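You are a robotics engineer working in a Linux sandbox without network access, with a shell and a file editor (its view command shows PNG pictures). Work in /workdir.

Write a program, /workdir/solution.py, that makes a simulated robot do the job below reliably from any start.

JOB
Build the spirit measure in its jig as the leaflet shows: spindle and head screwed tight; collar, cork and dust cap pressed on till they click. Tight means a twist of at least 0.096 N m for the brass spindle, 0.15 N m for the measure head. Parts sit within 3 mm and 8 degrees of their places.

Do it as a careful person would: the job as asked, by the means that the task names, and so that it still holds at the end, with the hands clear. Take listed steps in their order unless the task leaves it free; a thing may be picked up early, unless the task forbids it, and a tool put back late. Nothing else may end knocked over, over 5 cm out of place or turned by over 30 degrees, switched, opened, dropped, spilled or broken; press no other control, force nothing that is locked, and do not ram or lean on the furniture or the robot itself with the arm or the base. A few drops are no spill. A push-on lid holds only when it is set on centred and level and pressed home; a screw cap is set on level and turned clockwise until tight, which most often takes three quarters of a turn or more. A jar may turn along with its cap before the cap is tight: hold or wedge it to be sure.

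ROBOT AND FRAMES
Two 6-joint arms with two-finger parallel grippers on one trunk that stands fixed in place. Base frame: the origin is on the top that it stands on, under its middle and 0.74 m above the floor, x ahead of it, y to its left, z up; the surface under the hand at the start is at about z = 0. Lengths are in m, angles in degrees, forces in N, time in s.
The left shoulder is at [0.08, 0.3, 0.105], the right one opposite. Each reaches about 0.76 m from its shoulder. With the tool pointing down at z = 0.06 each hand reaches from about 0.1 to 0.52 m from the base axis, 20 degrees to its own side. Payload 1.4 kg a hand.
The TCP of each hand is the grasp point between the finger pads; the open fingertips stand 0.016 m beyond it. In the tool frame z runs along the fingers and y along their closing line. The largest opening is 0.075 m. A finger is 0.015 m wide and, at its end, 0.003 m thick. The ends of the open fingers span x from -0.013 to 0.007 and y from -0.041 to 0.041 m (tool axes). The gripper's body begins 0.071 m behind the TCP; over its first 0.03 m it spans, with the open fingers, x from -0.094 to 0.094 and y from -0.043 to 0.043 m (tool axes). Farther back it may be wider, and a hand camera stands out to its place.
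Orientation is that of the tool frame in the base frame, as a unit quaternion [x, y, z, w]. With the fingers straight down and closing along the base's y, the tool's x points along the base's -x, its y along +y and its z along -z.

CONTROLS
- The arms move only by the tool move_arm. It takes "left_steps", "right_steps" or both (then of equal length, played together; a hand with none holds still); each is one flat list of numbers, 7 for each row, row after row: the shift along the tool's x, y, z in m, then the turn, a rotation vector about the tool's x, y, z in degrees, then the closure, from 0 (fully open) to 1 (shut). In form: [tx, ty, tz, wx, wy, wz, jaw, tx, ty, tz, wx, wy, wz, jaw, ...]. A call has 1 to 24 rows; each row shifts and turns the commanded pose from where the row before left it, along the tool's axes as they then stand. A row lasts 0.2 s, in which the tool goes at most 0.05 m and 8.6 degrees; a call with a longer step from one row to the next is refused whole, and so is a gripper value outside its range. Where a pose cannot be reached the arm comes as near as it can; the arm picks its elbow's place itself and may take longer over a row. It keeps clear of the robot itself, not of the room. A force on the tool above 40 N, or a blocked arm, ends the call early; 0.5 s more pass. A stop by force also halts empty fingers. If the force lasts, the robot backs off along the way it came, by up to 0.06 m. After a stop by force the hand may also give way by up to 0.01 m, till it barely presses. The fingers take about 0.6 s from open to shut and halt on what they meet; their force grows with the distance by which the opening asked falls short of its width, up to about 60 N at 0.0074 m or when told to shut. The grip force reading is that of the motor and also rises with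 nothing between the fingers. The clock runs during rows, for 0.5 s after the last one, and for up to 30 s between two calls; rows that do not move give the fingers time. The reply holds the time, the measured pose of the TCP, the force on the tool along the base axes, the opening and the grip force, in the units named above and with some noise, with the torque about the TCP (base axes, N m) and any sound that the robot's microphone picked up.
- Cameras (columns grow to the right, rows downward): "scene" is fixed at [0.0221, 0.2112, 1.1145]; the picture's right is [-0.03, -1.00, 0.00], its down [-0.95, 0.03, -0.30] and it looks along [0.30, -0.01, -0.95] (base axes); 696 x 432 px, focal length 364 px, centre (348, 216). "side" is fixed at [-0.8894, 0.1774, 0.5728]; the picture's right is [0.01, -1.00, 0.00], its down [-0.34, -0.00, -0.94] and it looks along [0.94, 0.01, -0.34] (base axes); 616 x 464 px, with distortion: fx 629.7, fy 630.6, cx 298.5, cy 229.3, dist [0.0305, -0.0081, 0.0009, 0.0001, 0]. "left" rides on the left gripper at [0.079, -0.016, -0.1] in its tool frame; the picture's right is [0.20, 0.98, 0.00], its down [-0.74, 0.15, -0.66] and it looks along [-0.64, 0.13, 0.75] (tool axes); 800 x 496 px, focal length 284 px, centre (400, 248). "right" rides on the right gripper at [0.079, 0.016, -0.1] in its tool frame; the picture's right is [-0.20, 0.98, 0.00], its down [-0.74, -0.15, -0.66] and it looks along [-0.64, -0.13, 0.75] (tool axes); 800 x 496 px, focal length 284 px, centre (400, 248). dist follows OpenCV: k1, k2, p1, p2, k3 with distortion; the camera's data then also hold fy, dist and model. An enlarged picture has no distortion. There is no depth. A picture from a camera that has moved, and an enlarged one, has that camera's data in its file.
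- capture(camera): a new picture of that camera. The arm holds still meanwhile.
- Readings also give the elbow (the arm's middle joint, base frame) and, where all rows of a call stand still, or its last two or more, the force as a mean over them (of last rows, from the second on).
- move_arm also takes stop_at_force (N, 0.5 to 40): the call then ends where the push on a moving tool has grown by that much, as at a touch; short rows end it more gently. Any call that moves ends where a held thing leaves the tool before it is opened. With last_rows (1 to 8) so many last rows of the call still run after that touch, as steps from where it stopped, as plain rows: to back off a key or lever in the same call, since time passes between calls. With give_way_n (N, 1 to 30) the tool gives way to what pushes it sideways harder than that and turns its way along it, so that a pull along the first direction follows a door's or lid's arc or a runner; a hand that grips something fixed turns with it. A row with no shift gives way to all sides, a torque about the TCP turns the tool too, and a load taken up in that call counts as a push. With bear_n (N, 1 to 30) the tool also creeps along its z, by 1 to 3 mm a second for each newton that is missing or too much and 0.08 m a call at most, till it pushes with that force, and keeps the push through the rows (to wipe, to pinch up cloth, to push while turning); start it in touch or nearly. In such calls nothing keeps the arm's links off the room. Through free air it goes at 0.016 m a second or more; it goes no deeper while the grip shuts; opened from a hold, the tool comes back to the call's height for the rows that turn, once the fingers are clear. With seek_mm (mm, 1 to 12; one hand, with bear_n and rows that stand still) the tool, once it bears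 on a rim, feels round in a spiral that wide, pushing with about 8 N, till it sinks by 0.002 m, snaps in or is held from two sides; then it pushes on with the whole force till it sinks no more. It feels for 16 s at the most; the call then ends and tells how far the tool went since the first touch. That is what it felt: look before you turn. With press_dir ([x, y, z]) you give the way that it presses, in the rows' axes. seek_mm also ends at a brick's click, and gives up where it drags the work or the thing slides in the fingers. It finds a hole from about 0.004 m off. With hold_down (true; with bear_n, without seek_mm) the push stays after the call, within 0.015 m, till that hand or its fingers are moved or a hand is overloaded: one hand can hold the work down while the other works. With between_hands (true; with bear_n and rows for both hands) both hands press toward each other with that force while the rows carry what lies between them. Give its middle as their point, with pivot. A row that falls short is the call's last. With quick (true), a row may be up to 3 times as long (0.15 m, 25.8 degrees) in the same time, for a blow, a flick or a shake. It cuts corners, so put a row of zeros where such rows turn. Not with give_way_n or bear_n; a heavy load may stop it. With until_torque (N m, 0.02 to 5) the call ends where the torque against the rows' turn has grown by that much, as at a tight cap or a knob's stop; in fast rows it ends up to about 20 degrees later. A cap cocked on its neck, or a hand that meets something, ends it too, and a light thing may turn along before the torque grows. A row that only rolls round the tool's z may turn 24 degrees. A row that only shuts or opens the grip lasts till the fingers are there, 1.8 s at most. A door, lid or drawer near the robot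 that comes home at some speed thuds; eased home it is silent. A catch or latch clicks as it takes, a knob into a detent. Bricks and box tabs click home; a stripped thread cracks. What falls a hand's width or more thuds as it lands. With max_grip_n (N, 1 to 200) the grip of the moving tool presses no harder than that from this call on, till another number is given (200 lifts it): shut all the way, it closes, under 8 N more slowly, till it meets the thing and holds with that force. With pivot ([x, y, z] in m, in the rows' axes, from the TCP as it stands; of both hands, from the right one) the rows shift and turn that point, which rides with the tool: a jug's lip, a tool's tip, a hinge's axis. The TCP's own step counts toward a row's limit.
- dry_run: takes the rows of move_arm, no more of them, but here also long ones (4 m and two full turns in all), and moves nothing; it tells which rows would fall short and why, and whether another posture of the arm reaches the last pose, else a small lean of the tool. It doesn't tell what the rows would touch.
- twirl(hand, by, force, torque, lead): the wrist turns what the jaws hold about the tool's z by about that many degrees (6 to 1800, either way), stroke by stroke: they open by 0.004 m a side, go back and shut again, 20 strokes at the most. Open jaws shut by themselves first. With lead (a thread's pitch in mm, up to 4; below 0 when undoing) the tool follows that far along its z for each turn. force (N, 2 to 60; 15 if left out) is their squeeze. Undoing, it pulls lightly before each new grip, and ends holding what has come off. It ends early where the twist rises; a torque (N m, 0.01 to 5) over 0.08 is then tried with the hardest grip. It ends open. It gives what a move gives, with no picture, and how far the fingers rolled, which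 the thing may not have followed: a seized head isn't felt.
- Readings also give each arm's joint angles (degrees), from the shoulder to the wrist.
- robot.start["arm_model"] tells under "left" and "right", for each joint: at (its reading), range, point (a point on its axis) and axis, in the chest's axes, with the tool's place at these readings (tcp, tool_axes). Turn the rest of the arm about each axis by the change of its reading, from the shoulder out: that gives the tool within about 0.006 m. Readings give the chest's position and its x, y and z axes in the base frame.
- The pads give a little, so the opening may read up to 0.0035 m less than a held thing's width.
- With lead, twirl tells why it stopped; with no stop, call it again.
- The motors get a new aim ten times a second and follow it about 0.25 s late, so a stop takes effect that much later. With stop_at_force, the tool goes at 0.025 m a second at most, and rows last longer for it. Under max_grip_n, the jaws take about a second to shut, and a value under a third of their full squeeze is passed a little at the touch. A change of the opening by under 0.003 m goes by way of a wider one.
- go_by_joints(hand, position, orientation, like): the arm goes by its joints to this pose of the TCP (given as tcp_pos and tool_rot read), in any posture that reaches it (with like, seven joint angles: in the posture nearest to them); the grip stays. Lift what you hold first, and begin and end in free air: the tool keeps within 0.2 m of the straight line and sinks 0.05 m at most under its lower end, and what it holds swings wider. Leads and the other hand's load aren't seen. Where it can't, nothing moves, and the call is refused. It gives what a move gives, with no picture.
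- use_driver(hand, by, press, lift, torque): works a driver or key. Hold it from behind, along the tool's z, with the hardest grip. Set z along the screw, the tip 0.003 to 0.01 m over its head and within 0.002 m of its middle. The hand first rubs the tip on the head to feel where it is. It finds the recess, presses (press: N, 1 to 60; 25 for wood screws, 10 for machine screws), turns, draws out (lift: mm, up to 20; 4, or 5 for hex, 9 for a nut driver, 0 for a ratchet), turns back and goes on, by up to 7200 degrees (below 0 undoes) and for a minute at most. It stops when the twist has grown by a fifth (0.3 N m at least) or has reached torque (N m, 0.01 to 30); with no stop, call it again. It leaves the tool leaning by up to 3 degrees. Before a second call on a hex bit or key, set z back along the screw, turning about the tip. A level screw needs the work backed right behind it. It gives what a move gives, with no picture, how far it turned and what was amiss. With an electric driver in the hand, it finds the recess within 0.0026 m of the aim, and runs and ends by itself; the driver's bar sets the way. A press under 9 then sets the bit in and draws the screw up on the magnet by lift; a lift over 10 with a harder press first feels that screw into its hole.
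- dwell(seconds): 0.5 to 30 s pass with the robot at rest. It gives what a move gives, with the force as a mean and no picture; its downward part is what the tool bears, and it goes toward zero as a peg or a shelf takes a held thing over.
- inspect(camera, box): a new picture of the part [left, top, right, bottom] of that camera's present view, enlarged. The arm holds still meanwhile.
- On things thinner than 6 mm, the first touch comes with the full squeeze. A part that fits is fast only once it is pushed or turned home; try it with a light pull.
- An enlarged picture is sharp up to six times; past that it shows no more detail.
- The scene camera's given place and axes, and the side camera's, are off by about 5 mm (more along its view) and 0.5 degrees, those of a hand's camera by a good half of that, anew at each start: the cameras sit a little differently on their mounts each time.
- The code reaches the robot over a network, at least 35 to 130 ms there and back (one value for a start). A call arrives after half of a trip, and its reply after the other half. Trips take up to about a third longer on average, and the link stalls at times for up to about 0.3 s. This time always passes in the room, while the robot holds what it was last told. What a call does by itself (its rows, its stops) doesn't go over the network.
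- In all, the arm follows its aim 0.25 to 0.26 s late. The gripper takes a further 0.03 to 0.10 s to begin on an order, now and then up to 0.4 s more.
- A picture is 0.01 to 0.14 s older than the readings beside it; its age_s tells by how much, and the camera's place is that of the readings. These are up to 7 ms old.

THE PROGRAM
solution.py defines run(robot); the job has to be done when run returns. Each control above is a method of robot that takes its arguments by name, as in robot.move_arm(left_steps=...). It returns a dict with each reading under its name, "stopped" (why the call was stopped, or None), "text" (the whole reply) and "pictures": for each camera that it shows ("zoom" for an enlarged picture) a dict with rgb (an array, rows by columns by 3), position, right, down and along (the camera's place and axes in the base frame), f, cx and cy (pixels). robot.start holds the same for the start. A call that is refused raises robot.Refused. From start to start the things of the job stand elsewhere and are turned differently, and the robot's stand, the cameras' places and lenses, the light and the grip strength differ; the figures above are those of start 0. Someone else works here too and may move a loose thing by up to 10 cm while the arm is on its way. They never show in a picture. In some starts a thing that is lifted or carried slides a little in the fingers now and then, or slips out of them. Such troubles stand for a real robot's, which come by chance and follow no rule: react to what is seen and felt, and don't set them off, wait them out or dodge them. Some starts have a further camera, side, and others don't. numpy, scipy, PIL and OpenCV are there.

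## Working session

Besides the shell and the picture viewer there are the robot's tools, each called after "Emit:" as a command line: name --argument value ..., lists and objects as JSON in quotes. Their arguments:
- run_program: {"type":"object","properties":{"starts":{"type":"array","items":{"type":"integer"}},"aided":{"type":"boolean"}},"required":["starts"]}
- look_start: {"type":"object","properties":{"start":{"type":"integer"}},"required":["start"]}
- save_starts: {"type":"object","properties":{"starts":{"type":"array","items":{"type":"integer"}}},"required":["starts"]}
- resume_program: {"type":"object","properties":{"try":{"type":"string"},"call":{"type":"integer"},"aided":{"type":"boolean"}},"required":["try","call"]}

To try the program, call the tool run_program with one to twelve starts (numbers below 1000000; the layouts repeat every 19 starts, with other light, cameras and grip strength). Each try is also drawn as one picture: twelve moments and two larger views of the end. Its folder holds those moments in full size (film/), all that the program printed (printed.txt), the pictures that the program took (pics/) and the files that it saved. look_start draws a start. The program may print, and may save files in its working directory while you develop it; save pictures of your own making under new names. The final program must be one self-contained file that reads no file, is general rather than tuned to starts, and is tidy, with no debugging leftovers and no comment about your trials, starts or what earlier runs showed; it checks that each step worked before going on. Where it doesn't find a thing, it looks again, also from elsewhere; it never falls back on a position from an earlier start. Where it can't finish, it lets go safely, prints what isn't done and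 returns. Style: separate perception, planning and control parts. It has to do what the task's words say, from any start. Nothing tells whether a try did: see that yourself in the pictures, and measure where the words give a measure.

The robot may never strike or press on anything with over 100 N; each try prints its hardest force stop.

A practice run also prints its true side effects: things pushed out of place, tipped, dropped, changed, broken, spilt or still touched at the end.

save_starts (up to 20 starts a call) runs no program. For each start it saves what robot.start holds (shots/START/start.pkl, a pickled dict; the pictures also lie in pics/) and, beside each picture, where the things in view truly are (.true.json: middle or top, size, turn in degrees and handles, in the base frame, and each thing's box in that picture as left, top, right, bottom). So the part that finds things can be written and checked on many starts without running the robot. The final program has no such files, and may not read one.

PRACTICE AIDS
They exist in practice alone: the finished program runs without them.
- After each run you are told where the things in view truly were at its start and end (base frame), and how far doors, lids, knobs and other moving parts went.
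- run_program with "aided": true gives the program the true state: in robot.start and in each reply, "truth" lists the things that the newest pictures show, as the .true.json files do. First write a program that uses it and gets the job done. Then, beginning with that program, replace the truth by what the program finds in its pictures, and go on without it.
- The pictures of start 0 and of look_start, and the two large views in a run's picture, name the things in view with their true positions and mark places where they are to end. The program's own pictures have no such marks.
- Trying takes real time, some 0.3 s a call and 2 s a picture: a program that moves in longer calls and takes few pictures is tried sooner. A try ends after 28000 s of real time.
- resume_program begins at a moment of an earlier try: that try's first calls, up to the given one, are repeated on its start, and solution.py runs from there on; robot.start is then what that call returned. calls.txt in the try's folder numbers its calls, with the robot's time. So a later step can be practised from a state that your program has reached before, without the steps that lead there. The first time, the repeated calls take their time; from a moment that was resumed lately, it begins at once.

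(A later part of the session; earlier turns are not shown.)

```bash
cd /workdir && cat sol/m_eyes.py sol/n_hands.py
```

```text
def part_corners(name, pose):
    shape = SHAPES[name]
    return apply(pose, [(x * shape.extent, y * shape.radius, z) for x in (-1, 1) for y in (-1, 1)
                        for z in (0, shape.height)])


class Inspector:
    """Measures single parts, loose, held or built in, with a hand's camera."""

    def __init__(self, room):
        self.room = room

    def locate(self, arm, name, before=None):
        """Corrects a loose part's pose, perhaps building on an earlier fit; None if it is not there."""
        guess, doubt = self.room.loose[name], 25 * MM if before is None else 3 * MM
        spread = standing_spread(name, doubt)
        if before is not None:
            spread = before.covariance + np.diag(np.square([.8 * MM, .8 * MM, .5 * MM, .3 * DEG, .3 * DEG, .3 * DEG]))
        view = arm.look(part_corners(name, guess), doubt)
        fit = best_fit(view, SHAPES[name], guess, spread, [arm.fingers, *self.room.bodies((name,))], doubt)
        note('locate', name, fit.support, (fit.position - guess[:3, 3]) * 1000, 'z', fit.position[2] * 1000, view=view, bodies=[(SHAPES[name], fit.pose)], others=[arm.fingers])
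        if fit.support < 0.3:
            return None
        self.room.loose[name] = fit.pose
        return fit

    def measure_hold(self, arm, name, doubt):
        """Corrects the pose of the part in the hand; False if it was not made out."""
        shape, held = arm.load
        view = arm.look(part_corners(name, arm.pose @ held), 4 * doubt)
        fit = fit_held(view, name, arm.pose, held, [arm.fingers], doubt)
        new = inverse(arm.pose) @ fit.pose
        note('held', name, fit.support, new[:3, 3] * 1000, (new - held)[:3, 3] * 1000, new[:2, 2] / DEG, view=view, bodies=[(shape, fit.pose)], others=[arm.fingers])
        if fit.support < 0.3:
            return False
        arm.load = shape, new
        return True

    def check_hold(self, arm, name, view):
        """Measures the part in the hand anew if the view shows that it has slid."""
        shape, held = arm.load
        fit = fit_held(view, name, arm.pose, held, [arm.fingers], 0.7 * MM)
        slid = np.linalg.norm(fit.position - apply(arm.pose, held[:3, 3]))
        note('check', fit.support, slid * 1000)
        if fit.support < 0.3 or slid > 0.8 * MM + shape.roughness:
            self.measure_hold(arm, name, 2 * MM)

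    def stack(self):
        """The jig with all that is in it."""
        return Group([(Jig(), np.eye(4))] + [(SHAPES[name], pose) for name, pose in self.room.built.items()])

    def stack_corners(self):
        top = stack_top(self.room)
        half = Jig.HALF if top < 0.08 else Jig.BLOCK[:2]
        return apply(self.room.jig, np.vstack([level_border(*half, max(top - 0.09, 0), 0.02), UP * top]))

    def fit_stack(self, view, jig, others):
        """The jig's pose in a view, from the outline of all that is built."""
        middle = frame(None, UP * max(stack_top(self.room) - 0.04, 0))
        stack = Group([(self.stack(), inverse(middle))])
        fit = best_fit(view, stack, jig @ middle, np.array([1.5 * MM, 1.5 * MM, 0.8 * MM, *[.4 * DEG] * 3]), others, 4 * MM)
        note('stack', fit.support, untwist(inverse(self.room.jig @ middle) @ fit.pose) * np.repeat([1000, 1 / DEG], 3), view=view, bodies=[(stack, fit.pose)], others=others)
        return fit.pose @ inverse(middle)

    def sight_axis(self, arm, name, jig):
        """The jig's pose and that of the part which guides the held one, as this hand sees them."""
        room, guide = self.room, STEPS[name].guide
        shape, held = arm.load
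        view = arm.look(np.vstack([self.stack_corners(), part_corners(name, arm.pose @ held)]), 5 * MM)
        self.check_hold(arm, name, view)
        others = [arm.fingers, (shape, arm.pose @ arm.load[1])]
        jig = self.fit_stack(view, jig, others)
        if guide == 'jig':
            return jig, jig
        others += [(SHAPES[other], jig @ pose) for other, pose in room.built.items() if other != guide]
        spread = np.array([.4 * MM, .4 * MM, .15 * MM, .15 * DEG, .15 * DEG, .3 * DEG])
        fit = fit_outline(view, SHAPES[guide], jig @ room.built[guide], spread, others, reach=1.0 * MM)
        note('guide', fit.support, fit.points, (inverse(jig) @ fit.pose)[:3, 3] * 1000, (inverse(jig) @ fit.pose)[:2, 2] / DEG)
        return jig, fit.pose

    def measure_seat(self, arm, name, jig, guess):
        """The jig's pose, and the fit in the jig's frame of a part that stands about at the guess there."""
        shape = SHAPES[name]
        view = arm.look(np.vstack([self.stack_corners(), part_corners(name, jig @ guess)]), 8 * MM)
        jig = self.fit_stack(view, jig, [arm.fingers, (shape, jig @ guess)])
        spread = np.array([.4 * MM, .4 * MM, 3 * MM, 1 * DEG, 1 * DEG, 1 * DEG])
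        fit = best_fit(view, shape, jig @ guess, spread, [arm.fingers, (self.stack(), jig)], 8 * MM)
        note('seat', name, fit.support, (inverse(jig) @ fit.pose)[:3, 3] * 1000, (inverse(jig) @ fit.pose)[:2, 2] / DEG, view=view, bodies=[(self.stack(), jig), (shape, fit.pose)], others=[arm.fingers])
        fit.pose = inverse(jig) @ fit.pose
        return jig, fit


class Handler:
    """Takes parts from the table and puts them down."""
    GRIP = 20

    def __init__(self, room, inspector):
        self.room, self.inspector = room, inspector

    def take(self, arm, name, grasp):
        room = self.room
        arm.set_opening(wide_opening(name))
        arm.travel(grasp.hover)
        fit = self.inspector.locate(arm, name)
        if fit is None:
            raise Failure(f'the {name} is not where it was seen')
        fit.covariance += np.diag(np.square([1 * MM, 1 * MM, 1 * MM, 0, 0, 0]))
        fit = self.inspector.locate(arm, name, fit) or fit
        for attempt in range(5):
            goal = grasp_pose(name, room.loose[name], grasp.heading, grasp.tilt)
            tip = UP * FINGERTIP
            miss = rot_z(-grasp.heading) @ (apply(goal, tip) - apply(arm.pose, tip))
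            note('reach', miss * 1000)
            if np.all(abs(miss) < np.array([2.5, 2, 1.0 if STEPS[name].grip < 2 else 1.6]) * MM):
                break
            if np.linalg.norm(miss) > 5 * MM:
                arm.slide(goal)
                fit = self.inspector.locate(arm, name, fit) or fit
            else:
                arm.nudge(arm.correction(goal, tip, 2 * DEG))
        held = centred(inverse(arm.pose) @ room.loose[name], name)
        arm.shut(self.GRIP)
        note('shut', name, arm.opening * 1000, arm._reading[arm.hand + '_finger_force'])
        if not -4.5 * MM < arm.opening - STEPS[name].width * MM < 2 * MM:
            raise Failure(f'the fingers missed the {name}')
        del room.loose[name]
        arm.load = SHAPES[name], held
        arm.slide(shifted(arm.pose, grasp.retreat))
        self.inspector.measure_hold(arm, name, 0.7 * MM)

    def put_down(self, arm, name, grasp, spot):
        held = arm.load[1]
        yaw = grasp.heading - heading_and_tilt(inverse(held))[0]
        goal = upright(spot, yaw) @ inverse(held)
        arm.travel(shifted(goal, grasp.retreat))
        self.inspector.check_hold(arm, name, arm.look(part_corners(name, arm.pose @ held)))
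        goal = upright(spot, yaw) @ inverse(arm.load[1])
        arm.slide(shifted(goal, UP * 5 * MM))
        foot = arm.load[1][:3, 3]
        for _ in range(5):
            before = apply(arm.pose, foot)[2]
            arm.dip(foot, 4 * MM)
            note('lower', before * 1000, apply(arm.pose, foot)[2] * 1000)
            if before - apply(arm.pose, foot)[2] < 1.5 * MM:
                break
        part = arm.pose @ arm.load[1]
        self.room.loose[name] = upright(part[:3, 3] * [1, 1, 0], yaw_of(part))
        arm.open_to(wide_opening(name))
        arm.withdraw(grasp.retreat)


class Fitter:
    """Puts the part that a hand holds into the jig."""
    SEARCH = np.array([(0, 0), (0, 0), (.9, 0), (-.9, 0), (0, .9), (0, -.9), (1.6, 0), (-1.6, 0), (0, 0)]) * MM

    def __init__(self, room, inspector, arm, name):
        self.room, self.inspector, self.arm, self.name, self.step = room, inspector, arm, name, STEPS[name]
        self.entry, self.seat = self.step.entry * MM, self.step.seat * MM
        self.plan = plan_fitting(room, arm.hand, name, arm.load[1])
        if self.plan is None:
            raise Failure(f'the {name} cannot be brought to the jig as it is held')
        self.yaw, self.jig = self.plan.yaw, room.jig
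        self.axis = room.jig @ room.built.get(self.step.guide, np.eye(4))
        self.held = arm.load[1]

    @property
    def foot(self):
        return self.held[:3, 3]

    @property
    def height(self):
        """The height of the part's foot in the jig."""
        return apply(inverse(self.jig), apply(self.arm.pose, self.foot))[2]

    def on_axis(self, height, yaw=None):
        """The tool's pose with the part's foot on the axis at that height in the jig."""
        base = apply(inverse(self.jig), self.axis[:3, 3])[2]
        part = self.axis @ upright(UP * (height - base), (self.yaw if yaw is None else yaw) - yaw_of(self.axis))
        return part @ inverse(self.held)

    def hold(self, held):
        self.held, self.arm.load = held, (SHAPES[self.name], held)

    def look(self):
        self.jig, self.axis = self.inspector.sight_axis(self.arm, self.name, self.jig)
        self.held = self.arm.load[1]
        if SHAPES[self.name].bar is not None:
            self.yaw += wrap(yaw_of(self.jig) - self.yaw, np.pi)

    def bring(self):
        arm, top = self.arm, stack_top(self.room)
        arm.travel(self.on_axis(top + 8 * MM))
        self.look()
        if top > self.entry + 2 * MM:
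            for _ in range(3):
                if np.linalg.norm(apply(self.on_axis(self.height) - arm.pose, self.foot)) < 1.2 * MM:
                    break
                arm.nudge(arm.correction(self.on_axis(self.height), self.foot))
        arm.slide(self.on_axis(self.entry + 4.5 * MM), 8 * MM)

    def line_up(self, offset):
        """Brings the foot over the entry, onto the arc along which the shoulder will lower it."""
        arm, moves = self.arm, 0
        self.look()
        for attempt in range(10):
            arc = arm.chain.jacobian(apply(arm.pose, self.foot))[:3, 1]
            gap = np.clip(self.height - self.entry, 2.3 * MM, 5.5 * MM)
            goal = shifted(self.on_axis(self.entry + gap), arc / arc[2] * [1, 1, 0] * (gap + 0.5 * MM) + offset)
            miss = apply(goal - arm.pose, self.foot)
            turn = np.linalg.norm(untwist(goal @ inverse(arm.pose))[3:])
            note('line', miss * 1000, turn / DEG, 'over', (self.height - self.entry) * 1000)
            if np.linalg.norm(miss) < (0.5 + 0.04 * attempt) * MM and turn < 1.8 * DEG:
                return
            if np.linalg.norm(miss) > 5 * MM or turn > 4 * DEG:
                arm.slide(goal, 5 * MM)
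                moves += 4
            else:
                arm.nudge(arm.correction(goal, self.foot))
                moves += 1
            if moves >= 4:
                self.look()
                moves = 0

    def sink(self):
        """Lowers the part onto the entry and pushes lightly; True if it has gone in."""
        arm, inside = self.arm, self.entry - self.step.depth * MM
        arm.dip(self.foot, self.height - self.entry + 4.5 * MM)
        self.report('dip')
        if self.height > inside - 0.7 * MM and self.step.action != 'let in':
            arm.lean_on(self.foot, -UP * 3.5)
            self.report('lean')
        if self.height < inside - 2 * MM:
            return True
        self.look()
        self.report('seen')
        if self.step.action == 'let in':
            return np.linalg.norm(apply(inverse(self.axis) @ arm.pose, self.foot)[:2]) < 1.0 * MM
        return self.height < inside

    def judge_distance(self):
        """A part that stands on the entry shows how its distance from the camera was misjudged."""
        sight = unit(self.foot - self.arm.mount[:3, 3])
        farther = (self.entry - self.height) / (self.arm.pose[2, :3] @ sight)
        most = 6 * SHAPES[self.name].roughness
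        note('farther', farther * 1000)
        self.hold(shifted(self.held, sight * np.clip(0.8 * farther, -most, most)))

    def enter(self):
        for ahead, across in self.SEARCH:
            self.line_up(rot_z(heading_and_tilt(self.arm.pose)[0]) @ [ahead, across, 0])
            if self.sink():
                return
            if self.step.action != 'let in':
                self.judge_distance()
            self.arm.dip(self.foot, self.height - self.entry - 4.5 * MM)
        raise Failure(f'the {self.name} does not go in')

    def report(self, word):
        arm = self.arm
        local = apply(inverse(self.axis), apply(arm.pose, self.foot))
        note(word, 'h', self.height * 1000, 'off', local[:2] * 1000, 'lean', lean_of(inverse(self.axis) @ arm.pose @ self.held) / DEG, 'w', arm.opening * 1000, arm._reading[arm.hand + '_wrist_force'], (arm.command - arm.joints) / DEG)

    def lower(self, height):
        self.arm.slide(self.on_axis(height - 1.5 * MM), 4 * MM, free=False)
        self.report('lower')
        if self.height > height + 1 * MM:
            self.arm.lean_on(self.foot, -UP * 4)
            self.report('lean')

    @property
    def clicked(self):
        return [sound for sound in self.arm.sounds if sound in ('snap', 'pop')][-1:] == ['snap']

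    def press(self):
        self.arm.shut(38)
        for force in (4, 8, 12, 16, 20, 24):
            if self.clicked:
                break
            self.arm.lean_on(self.foot, -UP * force)
            self.report('press %d' % force)
        self.arm.lean_on(self.foot, -UP * 2)
        self.report('eased')

    def stroke_poses(self, height, drop=0.0):
        shares = np.linspace(0, 1, int(np.ceil(self.plan.stroke / (8 * DEG))) + 1)
        return [self.on_axis(height - drop * share, self.yaw - self.plan.stroke * share) for share in shares]

    def grip_anew(self, height):
        """Opens, turns back and takes hold again; gives the part's height as it is then seen."""
        arm = self.arm
        arm.open_to(self.step.width * MM + 14 * MM)
        self.held = self.first_held
        arm.follow(self.stroke_poses(height)[-2::-1])
        self.jig, fit = self.inspector.measure_seat(arm, self.name, self.jig, upright(UP * height))
        self.axis = self.jig @ upright(fit.position)
        height = fit.position[2]
        if np.linalg.norm(apply(self.on_axis(height) - arm.pose, self.foot)) > 2.5 * MM:
            arm.nudge(arm.correction(self.on_axis(height), self.foot))
        arm.shut(self.squeeze)
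        self.hold(centred(inverse(arm.pose) @ self.on_axis(height) @ self.first_held, self.name))
        self.report('shut')
        return height

    def screw(self):
        arm, height, twists = self.arm, self.height, []
        self.first_held, self.squeeze = self.held, self.step.squeeze
        for stroke in range(int(9 * 2 * np.pi / self.plan.stroke)):
            twists.append(arm.turn(self.stroke_poses(height, 0.5 * MM)[1:], self.foot, -UP * 2.5))
            self.report('stroke %d twist %.3f' % (stroke, twists[-1]))
            if stroke > 2 and min(twists[-2:]) - np.median(twists[:-2]) > 1.2 * self.step.twist:
                break
            height = self.grip_anew(height)
            TRUE(self.name)
        for self.squeeze in OVER.get(self.name, ()):
            height = self.grip_anew(height)
            TRUE(self.name)
            self.report('over %d twist %.3f' % (self.squeeze, arm.turn(self.stroke_poses(height)[1:9], self.foot, -UP * 2.5)))
            arm.open_to(self.step.width * MM + 14 * MM)
            arm.follow(self.stroke_poses(height)[9:])

    def let_go(self):
        arm, room = self.arm, self.room
        yaw = yaw_of(inverse(self.jig) @ arm.pose @ self.held)
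        arm.open_to(wide_opening(self.name))
        top = max(stack_top(room), self.seat + SHAPES[self.name].height)
        arm.withdraw(UP * (top + 6 * MM - apply(arm.pose, UP * FINGERTIP)[2]))
        _, fit = self.inspector.measure_seat(arm, self.name, self.jig, upright(UP * self.seat, yaw))
        room.built[self.name] = upright([*np.clip(fit.position[:2], -0.7 * MM, 0.7 * MM), self.seat], yaw_of(fit.pose))

    def run(self):
        self.arm.sounds.clear()
        self.bring()
        self.enter()
        CHECKPOINT(self.name + ' in', self)
        self.finish()

    def finish(self):
        if self.step.action == 'set':
            self.lower(self.seat)
        if self.step.action == 'press':
            self.lower(self.seat + 2 * MM)
            self.press()
        if self.step.action == 'screw':
            self.screw()
        self.let_go()
```

```bash
cd /workdir && cat sol/d_edges.py sol/e_find.py sol/f_jig.py sol/g_calib.py
```

```text
# ======================================================================================
# Perception
# ======================================================================================

def camera_pose(picture):
    u, _, v = np.linalg.svd(np.stack([picture['right'], picture['down'], picture['along']], 1))
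    return frame(u @ v, picture['position'])


class View:
    """A picture together with the best known pose of its camera."""

    def __init__(self, picture, pose=None):
        self.rgb = np.asarray(picture['rgb'], np.float32)
        self.focal = picture['f']
        self.centre = np.array([picture['cx'], picture['cy']], float)
        self.size = np.array(self.rgb.shape[1::-1])
        self.pose = camera_pose(picture) if pose is None else pose
        self._tensors, self._gate = {}, 1.0

    def showing(self, image):
        """The same view with another picture in it."""
        return View(dict(rgb=image, f=self.focal, cx=self.centre[0], cy=self.centre[1]), self.pose)

    def gated(self, mask):
        """The same view with only those edges that lie in the mask."""
        view = self.showing(self.rgb)
        view._gate = mask.astype(np.float32)[..., None]
        return view

    @property
    def eye(self):
        return self.pose[:3, 3]

    def depths(self, points):
        return (points - self.eye) @ self.pose[:3, 2]

    def pixels(self, points):
        local = (points - self.eye) @ self.pose[:3, :3]
        return local[..., :2] / np.maximum(local[..., 2:], 1e-6) * self.focal + self.centre

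    def rays(self, pixels):
        flat = (pixels - self.centre) / self.focal
        return np.concatenate([flat, np.ones_like(flat[..., :1])], -1) @ self.pose[:3, :3].T

    def on_level(self, pixels, height):
        """Where the rays through the pixels meet the level plane at that height."""
        rays = self.rays(pixels)
        return self.eye + rays * (height - self.eye[2]) / np.minimum(rays[..., 2:], -1e-3)

    def shows(self, pixels, margin=2):
        return ((pixels > margin) & (pixels < self.size - margin)).all(-1)

    def edge_strength(self, pixels, normals, blur):
        """The colour step across lines with the given normals; pixels is (line, sample, 2)."""
        blur = round(max(blur, 0.8), 1)
        if blur not in self._tensors:
            soft = cv2.GaussianBlur(self.rgb, (0, 0), blur)
            gx, gy = (cv2.Sobel(soft, cv2.CV_32F, *d) * blur * 0.3 for d in ((1, 0), (0, 1)))
            self._tensors[blur] = np.dstack([(gx * gx - gy * gy).sum(2), (2 * gx * gy).sum(2)]) * self._gate
        tensor = sample(self._tensors[blur], pixels)
        nx, ny = normals[:, :1], normals[:, 1:]
        return np.sqrt(np.maximum(tensor[..., 0] * (nx * nx - ny * ny) + tensor[..., 1] * 2 * nx * ny, 0))


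def sample(image, pixels):
    """The image's values at an array of (row, column, 2) pixel positions; zero outside it."""
    at = np.clip(pixels - 0.5, -9, 9999).astype(np.float32)
    return cv2.remap(image, at[..., 0], at[..., 1], cv2.INTER_LINEAR)


def unhidden(points, eye, bodies):
    """Which points can be seen from the eye past the bodies, given as (shape, pose) pairs."""
    steps = np.cumsum(np.linspace(0.3 * MM, 1.6 * MM, 120))
    marched = points[:, None] + unit(eye - points)[:, None] * steps[:, None]
    seen = np.ones(len(points), bool)
    for shape, pose in bodies:
        seen[seen] = ~shape.contains(apply(inverse(pose), marched[seen])).any(1)
    return seen


class Outline:
    """The visible contours of a body in a view, and how they move with the body's pose."""

    def __init__(self, view, shape, pose, others):
        points, tangents, outward = shape.outline(apply(inverse(pose), view.eye))
        world = apply(pose, points)
        keep = view.shows(view.pixels(world)) & (view.depths(world) > 0.02)
        keep[keep] = unhidden(world[keep], view.eye, [(shape, pose), *others])
        self.view, self.share = view, keep.mean()
        self.points, self.tangents, self.outward = points[keep], tangents[keep], outward[keep]

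    def at(self, pose):
        """Pixels, outward normals and the pixels' change along these with a twist of the body."""
        view = self.view
        world = apply(pose, self.points)
        pixels = view.pixels(world)
        along = unit(view.pixels(apply(pose, self.points + 0.1 * MM * self.tangents)) - pixels)
        normals = along[:, ::-1] * [-1, 1]
        outward = view.pixels(apply(pose, self.points + 0.1 * MM * self.outward)) - pixels
        normals *= np.where((outward * normals).sum(1) < 0, -1, 1)[:, None]
        slope = np.c_[normals * view.focal, -(normals * (pixels - view.centre)).sum(1)]
        slope = slope / view.depths(world)[:, None] @ view.pose[:3, :3].T @ pose[:3, :3]
        return pixels, normals, np.hstack([slope, np.cross(self.points, slope)])


class Fit:
    """A body's pose, its covariance as a twist, and the share of the outline that lies on edges."""

    def __init__(self, pose, covariance, support, points):
        self.pose, self.covariance, self.support, self.points = pose, covariance, support, points

    @property
    def position(self):
        return self.pose[:3, 3]


def clarity(strength):
    """Edge strength brought to 0..1, so that strong edges do not outvote faint ones."""
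    return strength ** 2 / (strength ** 2 + 14.0 ** 2)


def best_shift(view, pixels, normals, reach, step):
    """The shift in the picture, within reach, that lays the outline on the most edges."""
    line = np.arange(-int(reach / step), int(reach / step) + 1) * step
    shifts = np.stack(np.meshgrid(line, line), -1).reshape(-1, 2)
    strength = view.edge_strength(pixels[:, None] + shifts, normals, 0.7 * step)
    score = np.sqrt(clarity(strength) * np.minimum(strength / 60, 1)).mean(0)
    return shifts[np.argmax(score * (1 - 0.15 * (shifts ** 2).sum(1) / reach ** 2))]


def nearest_edges(view, pixels, normals, reach):
    """For each outline point the offset along its normal to the likeliest edge, and its weight."""
    offsets = np.arange(-np.ceil(reach) - 1, np.ceil(reach) + 1.1, 0.5)
    strength = view.edge_strength(pixels[:, None] + normals[:, None] * offsets[:, None], normals,
                                  1.0 if reach < 6 else 1.5)
    before, at, after = strength[:, :-4], strength[:, 2:-2], strength[:, 4:]
    peak = (at >= strength[:, 1:-3]) & (at > strength[:, 3:-1]) & (at > 4)
    k = np.argmax(peak * np.sqrt(at) * np.exp(-(offsets[2:-2] / reach) ** 2), 1)
    i = np.arange(len(k))
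    before, at, after = before[i, k], at[i, k], after[i, k]
    finer = np.clip(0.5 * (before - after) / np.minimum(before - 2 * at + after, -1e-6), -0.5, 0.5)
    return offsets[2:-2][k] + finer, peak[i, k] * clarity(at)


def fit_outline(view, shape, guess, spread, others=(), search=0.0, reach=1.6 * MM, start=None):
    """Moves a body from its guessed pose till its outline lies on the picture's edges.

    spread holds the guess's six standard deviations along and about the body's axes, or their
    covariance. search is how far across the line of sight the whole body is sought from the pose
    where the fit starts, and reach how far each point then looks for its edge.
    """
    spread = spread if np.ndim(spread) == 2 else np.diag(np.square(spread))
    prior = np.linalg.inv(block_diag(spread, shape.roughness ** 2))
    pose, swelling = guess if start is None else start, 0.0
    scale = view.focal / max(view.depths(pose[:3, 3]), 0.02)
    information, support, outline = prior, 0.0, None
    reaches = ([search] if search else []) + list(np.geomspace(reach, 0.3 * MM, 5 + int(reach / MM / 2)))
    for stage, reach in enumerate(reaches):
        if stage < 2 or reach > 0.8 * MM:
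            outline = Outline(view, shape, pose, others)
        if len(outline.points) < 12:
            return Fit(guess, spread, 0.0, 0)
        pixels, normals, slopes = outline.at(pose)
        pixels, slopes = pixels + normals * swelling * scale, np.c_[slopes, np.full(len(pixels), scale)]
        if search and stage == 0:
            shift = best_shift(view, pixels, normals, reach * scale, max(1.0, reach * scale / 22, 0.4 * MM * scale))
            offsets, weights, reach = normals @ shift, np.ones(len(pixels)), 6 * MM * scale
        else:
            reach = max(reach * scale, 2.0)
            offsets, weights = nearest_edges(view, pixels, normals, reach)
        off_guess, step = np.r_[untwist(inverse(guess) @ pose), swelling], np.zeros(7)
        noise = max(0.3, reach / 5, shape.roughness * scale) ** 2 * max(1.0, len(pixels) / 25)
        if search and stage == 0:
            noise = 1.0
        for tolerance in (reach, reach / 2, reach / 3):
            robust = weights / (1 + ((offsets - slopes @ step) / tolerance) ** 2) ** 2 / noise
            information = slopes.T @ (slopes * robust[:, None]) + prior
            step = np.linalg.solve(information, slopes.T @ (robust * offsets) - prior @ off_guess)
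        pose, swelling = pose @ twist(step[:6]), swelling + step[6]
        near = max(1.0, max(0.25 * MM, 1.3 * shape.roughness) * scale)
        support = np.mean(weights * (abs(offsets - slopes @ step) < near))
    return Fit(pose, np.linalg.inv(information)[:6, :6], support, len(outline.points))

# Colours as log(red / green), log(blue / green) and log brightness, all less the table's: for each
# material one or more rows of three means and three standard deviations.
TABLE_COLOUR = np.array([0.075, -0.15, 5.05])
COLOURS = {
    'table': [(0, 0, 0, .02, .025, .2), (0, 0, -.5, .03, .04, .3)],
    'paper': [(-.02, .09, .2, .02, .025, .18)],
    'blue': [(-.45, .56, -.9, .2, .14, .45)],
    'wood': [(.3, -.25, -.55, .08, .1, .3)],
    'black': [(-.05, .15, -1.7, .06, .07, .45)],
    'steel': [(-.03, .12, -.3, .035, .06, .45)],
    'chrome': [(-.04, .14, -.3, .035, .06, .5)],
    'glass': [(-.12, .1, -.3, .04, .05, .25)],
    'brass': [(.22, -.9, -.6, .1, .35, .45)],
    'yellow': [(.16, -1.1, -.3, .07, .4, .35)],
    'copper': [(.6, -.55, -.6, .2, .3, .45)],
    'cork': [(.25, -.2, -.5, .12, .15, .35)],
    'red': [(1.1, .1, -.8, .3, .15, .3)],
    'green': [(-.8, -.35, -.9, .25, .15, .3)],
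}


class Colours:
    """For each pixel of a view, how much it looks like each material rather than like the table."""

    def __init__(self, view, blind=None):
        self.view = view
        self.seen = np.ones(view.rgb.shape[:2], np.float32) if blind is None else 1 - blind.astype(np.float32)
        light = np.log(cv2.GaussianBlur(view.rgb, (0, 0), 0.7) + 6)
        features = np.dstack([light[..., 0] - light[..., 1], light[..., 2] - light[..., 1], light.mean(2)])
        self.features = features - self._table_colour(features).astype(np.float32)
        self._table = self._density('table')
        self._maps = {'table': self._table / (self._table + 6)}

    def _table_colour(self, features):
        samples = features[::4, ::4][self.seen[::4, ::4] > 0]
        colour = TABLE_COLOUR
        for width in (.06, .05, .04, .03, .02, .02):
            weights = np.exp(-0.5 * (((samples - colour) / [width, width, .3]) ** 2).sum(1))
            colour = (weights @ samples + colour) / (weights.sum() + 1)
        return colour

    def _density(self, material):
        total = 0
        for row in np.array(COLOURS[material], np.float32):
            distance = (((self.features - row[:3]) / row[3:]) ** 2).sum(2)
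            total = total + (1 + distance / 12) ** -7.5 / (15.7 * row[3:].prod() * len(COLOURS[material]))
        return total

    def likeness(self, material):
        if material not in self._maps:
            density = self._density(material)
            self._maps[material] = density / (density + 0.5 * self._table + 0.1 + 0.003 * density.max())
        return self._maps[material]


def level_grid(half_x, half_y, height, step):
    x, y = np.meshgrid(np.linspace(-half_x, half_x, int(2 * half_x / step) + 1),
                       np.linspace(-half_y, half_y, int(2 * half_y / step) + 1))
    return np.stack([x.ravel(), y.ravel(), np.full(x.size, height)], 1)


def level_border(half_x, half_y, height, step):
    grid = level_grid(half_x, half_y, height, step)
    return grid[(abs(grid[:, 0]) > half_x - 1e-6) | (abs(grid[:, 1]) > half_y - 1e-6)]


def leaflet_face(across, up):
    """Points of the leaflet's leaning board; across in metres, up as a share of its height."""
    across, up = (a.ravel() for a in np.meshgrid(across, up))
    return np.stack([across, -0.09 + 0.16 * up, 0.26 * up], 1)


# A pattern lists (points, material, weight, level): a point adds weight * (likeness - level).
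JIG_PATTERN = [(level_grid(.061, .036, .004, .017), 'blue', 1.0, .5),
               (level_border(.072, .047, .004, .014), 'blue', -0.7, .0),
               (level_border(.08, .055, 0, .02), 'table', 0.7, .6)]
LEAFLET_PATTERN = [(leaflet_face(np.linspace(-.2, .2, 11), np.linspace(.33, .95, 6)), 'paper', 1.0, .3),
                   (leaflet_face(np.linspace(-.2, .06, 8), [.04, .18]), 'paper', 1.0, .3),
                   (leaflet_face([.09, .103, .167, .18], [.06, .13, .2]), 'blue', 2.0, .2),
                   (leaflet_face([-.225, .225], np.linspace(.05, .95, 8)), 'paper', -0.5, .0),
                   (level_grid(.2, 0, 0, .04) + [0, -.107, 0], 'table', 1.5, .6)]
REST_PATTERN = [(level_grid(.072, 0, .01, .006) + [0, side * .011, 0], 'wood', 1.0, .2) for side in (-1, 1)] + \
               [(level_grid(0, .027, .004, .006) + [side * .068, 0, 0], 'wood', 1.0, .2) for side in (-1, 1)]


def pattern_scores(sights, pattern, places):
    """How well the pattern matches at each (x, y, yaw), as a share of a perfect match in one view."""
    cos, sin = np.cos(places[:, 2:]), np.sin(places[:, 2:])
    scores, perfect = np.zeros(len(places)), 0.0
    for points, material, weight, level in pattern:
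        x, y, z = points.T
        perfect += len(points) * max(weight, 0) * (1 - level)
        for colours in sights:
            gain = (colours.likeness(material) - level) * colours.seen * weight
            for k in range(0, len(places), 8000):
                part = slice(k, k + 8000)
                world = np.stack(np.broadcast_arrays(places[part, :1] + cos[part] * x - sin[part] * y,
                                                     places[part, 1:2] + sin[part] * x + cos[part] * y, z), -1)
                scores[part] += sample(gain, colours.view.pixels(world)).sum(1)
    return scores / perfect


def find_pattern(sights, pattern, spots, yaws, step):
    """The best level pose of a pattern near any of the spots, and its score."""
    if not len(spots):
        return None, 0.0
    places = np.c_[np.repeat(spots[:, :2], len(yaws), 0), np.tile(yaws, len(spots))]
    best = places[np.argmax(pattern_scores(sights, pattern, places))]
    around = np.stack(np.meshgrid(*[np.arange(-2, 3)] * 3), -1).reshape(-1, 3) * [step, step, yaws[1] - yaws[0]]
    for size in (0.5, 0.25, 0.25, 0.12, 0.06):
        places = best + around * size
        scores = pattern_scores(sights, pattern, places)
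        best = places[np.argmax(scores)]
    return upright([best[0], best[1], 0], best[2]), scores.max()


def work_area(step, around=None, reach=None):
    """A grid over the part of the table where things may stand, or over a disc of it."""
    if around is None:
        return level_grid(0.46, 0.78, 0, step) + [0.4, 0, 0]
    grid = level_grid(reach, reach, 0, step)
    return grid[np.linalg.norm(grid, axis=1) <= reach] + [around[0], around[1], 0]


def spots_showing(sights, materials, spots, height, radius):
    """Those spots that have one of the materials within the radius in some view."""
    keep = np.zeros(len(spots), bool)
    for colours in sights:
        view = colours.view
        like = np.max([colours.likeness(m) for m in materials], 0) * colours.seen
        distance = cv2.distanceTransform((like < 0.6).astype(np.uint8), cv2.DIST_L2, 3)
        points = spots + UP * height
        pixels = view.pixels(points)
        inside = view.shows(pixels) & (view.depths(points) > 0.03)
        column, row = pixels[inside].astype(int).T
        keep[inside] |= distance[row, column] <= radius * view.focal / view.depths(points[inside])
    return spots[keep]


def find_jig(sights, around=None, reach=None):
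    spots = spots_showing(sights, ['blue'], work_area(8 * MM, around, reach), 10 * MM, 8 * MM)
    pose, score = find_pattern(sights, JIG_PATTERN, spots, np.arange(0, 180, 10) * DEG, 8 * MM)
    return pose if score > 0.45 else None


def find_leaflet(sights, jig):
    """The leaflet, which stands off one of the jig's long sides and faces it."""
    found = []
    for away in (jig[:3, 1], -jig[:3, 1]):
        spots = work_area(15 * MM, jig[:3, 3] + 0.3 * away, 0.18)
        yaws = np.arctan2(-away[0], away[1]) + np.arange(-25, 26, 5) * DEG
        found.append(find_pattern(sights, LEAFLET_PATTERN, spots, yaws, 15 * MM))
    pose, score = max(found, key=lambda option: option[1])
    return pose if score > 0.3 else None


def find_rest(sights, around=None, reach=None):
    spots = spots_showing(sights, ['wood'], work_area(6 * MM, around, reach), 10 * MM, 14 * MM)
    pose, score = find_pattern(sights, REST_PATTERN, spots, np.arange(0, 180, 6) * DEG, 6 * MM)
    return pose if score > 0.25 else None


def fit_jig(view, guess, others, doubt):
    """The jig's pose in a hand camera's view, from a guess that may be off by doubt."""
    red, _, blue = np.moveaxis(cv2.GaussianBlur(view.rgb, (0, 0), 1.0), 2, 0)
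    blueness = np.clip(((blue - red) / (blue + red + 8) + 0.05) / 0.3, 0, 1)
    plate = np.vstack([level_border(*Jig.HALF, z, 0.04) for z in (0, Jig.THICKNESS)])
    coarse, scale = 4, view.focal / view.depths(guess[:3, 3])
    pad = int(doubt * scale / coarse) + 1
    small = cv2.resize(blueness, None, fx=1 / coarse, fy=1 / coarse, interpolation=cv2.INTER_AREA)
    stencil = np.zeros_like(small)
    cv2.fillConvexPoly(stencil, cv2.convexHull((view.pixels(apply(guess, plate)) / coarse).astype(np.int32)), 1)
    match = cv2.matchTemplate(np.pad(small - 0.4, pad), stencil, cv2.TM_CCORR)
    shift = (np.array(cv2.minMaxLoc(match)[3]) - pad) * coarse / scale
    spread = np.repeat([doubt / 2, doubt / 0.6], 3)
    fit = fit_outline(view.showing(np.dstack([blueness * 120] * 3)), Jig(near_edges=True), guess, spread, others,
                      reach=doubt / 4, start=shifted(guess, view.pose[:3, :2] @ shift))
    beside_blue = view.gated(cv2.dilate(blueness, np.ones((5, 5))) > 0.6)
    return fit_outline(beside_blue, Jig(), guess, spread, others, reach=2.0 * MM, start=fit.pose)



def spread_in(axes, body, deviations):
    """The covariance, as a twist of the body, of deviations along and about other axes."""
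    turn = np.kron(np.eye(2), body[:3, :3].T @ axes[:3, :3])
    return turn @ np.diag(np.square(deviations)) @ turn.T


def best_fit(view, shape, guess, spread, others, search):
    """The better of a fit that starts at the guess and one that seeks the body around it."""
    near = fit_outline(view, shape, guess, spread, others)
    if near.support > 0.7:
        return near
    sought = fit_outline(view, shape, guess, spread, others, search=search)
    return sought if sought.support > near.support + 0.05 else near


def standing_spread(name, doubt):
    """How far off a part that stands on the table or on the rest may be."""
    return np.diag(np.square([doubt, doubt, 1.5 * MM, 0.6 * DEG, 0.6 * DEG, 6 * DEG if SHAPES[name].bar is not None else 0.1 * DEG]))


def fit_held(view, name, tool, held, others, doubt):
    """The pose of a part between the fingers, which centre it and leave it free in their plane."""
    guess = tool @ held
    spread = spread_in(tool, guess, [doubt, 0.3 * MM, doubt, 0.5 * DEG, doubt / 0.04, 0.7 * DEG])
    if SHAPES[name].bar is not None:
        spread[5, 5] += (3 * DEG) ** 2
    return best_fit(view, SHAPES[name], guess, spread, others, 4 * doubt)


def centred(held, name):
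    """A held part's pose once the fingers have drawn its axis into their middle plane."""
    axis = unit(held[:3, 2] * [1, 0, 1])
    turn = twist(np.r_[np.zeros(3), np.cross(held[:3, 2], axis)])
    return frame(turn[:3, :3] @ held[:3, :3], held[:3, 3] * [1, 0, 1])

class Calibration:
    """Where the hands truly are, learned from the pictures that their cameras take of the jig.

    A true joint angle is the motor's plus an offset, a bend under the arm's weight and a play that
    depends on the way the joint last turned. A small twist of the tool takes up the rest.
    """
    EXPECTED = np.r_[np.zeros(6), np.array([0, .05, .06, .4, .4, 0, -.15, 0, 0, -.1, -.15, -.15]) * DEG, np.zeros(6)]
    SPREAD = np.r_[np.array([3, 3, 3, 3, 3, 5, .01, .04, .06, .35, .3, .01, .12, .03, .03, .1, .12, .12]) * DEG,
                   np.full(3, 0.8 * MM), np.full(3, 0.25 * DEG)]
    JOINT_NOISE = np.array([.08, .04, .04, .12, .12, .15]) * DEG

    def __init__(self):
        self.values = {hand: self.EXPECTED.copy() for hand in SIDES}
        self.jig = self._first_jig = None
        self._sightings = []

    def set_rough_jig(self, pose):
        self.jig = self._first_jig = pose

    def count(self, hand):
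        return sum(sighting[0] == hand for sighting in self._sightings)

    def play(self, hand):
        return self.values[hand][12:18]

    def _correction(self, hand, joints, sense):
        values = self.values[hand]
        return values[:6] + values[6:12] * Chain(hand, joints).gravity_torques() + values[12:18] * sense

    def chain(self, hand, joints, sense):
        chain = Chain(hand, joints + self._correction(hand, joints, sense))
        chain.tool = chain.tool @ twist(self.values[hand][18:])
        return chain

    def motor_joints(self, hand, pose, slack=0.0):
        """The motor angles for a true tool pose, or None if the arm cannot take it."""
        true = joints_for(hand, pose @ inverse(twist(self.values[hand][18:])))
        if true is None:
            return None
        joints = true - self._correction(hand, true - self.values[hand][:6], 0.0)
        return joints if np.all((joints > LOWEST - slack) & (joints < HIGHEST + slack)) else None

    def learn(self, hand, joints, sense, fit):
        """Takes in a fit of the jig that was made with the arm at these motor angles."""
        seen = inverse(self.chain(hand, joints, sense).tool) @ fit.pose
        self._sightings.append((hand, joints, sense, seen, fit.covariance))
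        DATA.append(('sighting', hand, joints, sense, seen, fit.covariance, self._first_jig))
        for _ in range(3):
            self._improve()

    def _improve(self):
        hands, size = list(SIDES), len(self.EXPECTED)
        jig_off = np.r_[(self.jig - self._first_jig)[:2, 3], wrap(yaw_of(self.jig) - yaw_of(self._first_jig))]
        weights = np.r_[self.SPREAD, self.SPREAD, 8 * MM, 8 * MM, 1.5 * DEG] ** -2
        information = np.diag(weights)
        pull = -weights * np.concatenate([self.values[hand] - self.EXPECTED for hand in hands] + [jig_off])
        turn = np.kron(np.eye(2), self.jig[:3, :3])
        for hand, joints, sense, seen, covariance in self._sightings:
            chain = self.chain(hand, joints, sense)
            placed = chain.tool @ seen
            miss = turn @ untwist(inverse(self.jig) @ placed)
            by_joint, axes = chain.jacobian(placed[:3, 3]), chain.tool[:3, :3]
            by_tool = np.block([[axes, np.cross(axes.T, placed[:3, 3] - chain.tool[:3, 3]).T], [0 * axes, axes]])
            slopes, first = np.zeros((6, len(weights))), hands.index(hand) * size
            slopes[:, first:first + size] = np.hstack([by_joint, by_joint * chain.gravity_torques(),
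                                                       by_joint * sense, by_tool])
            slopes[[0, 1, 5], [-3, -2, -1]] = -1
            weight = np.linalg.inv(2 * turn @ covariance @ turn.T + by_joint * self.JOINT_NOISE ** 2 @ by_joint.T
                                   + np.diag(np.repeat([0.15 * MM, 0.05 * DEG], 3) ** 2))
            information += slopes.T @ weight @ slopes
            pull -= slopes.T @ weight @ miss
        step = np.linalg.solve(information, pull)
        for k, hand in enumerate(hands):
            self.values[hand] = self.values[hand] + step[k * size:(k + 1) * size]
        self.jig = upright(self.jig[:3, 3] + [step[-3], step[-2], 0], yaw_of(self.jig) + step[-1])
```

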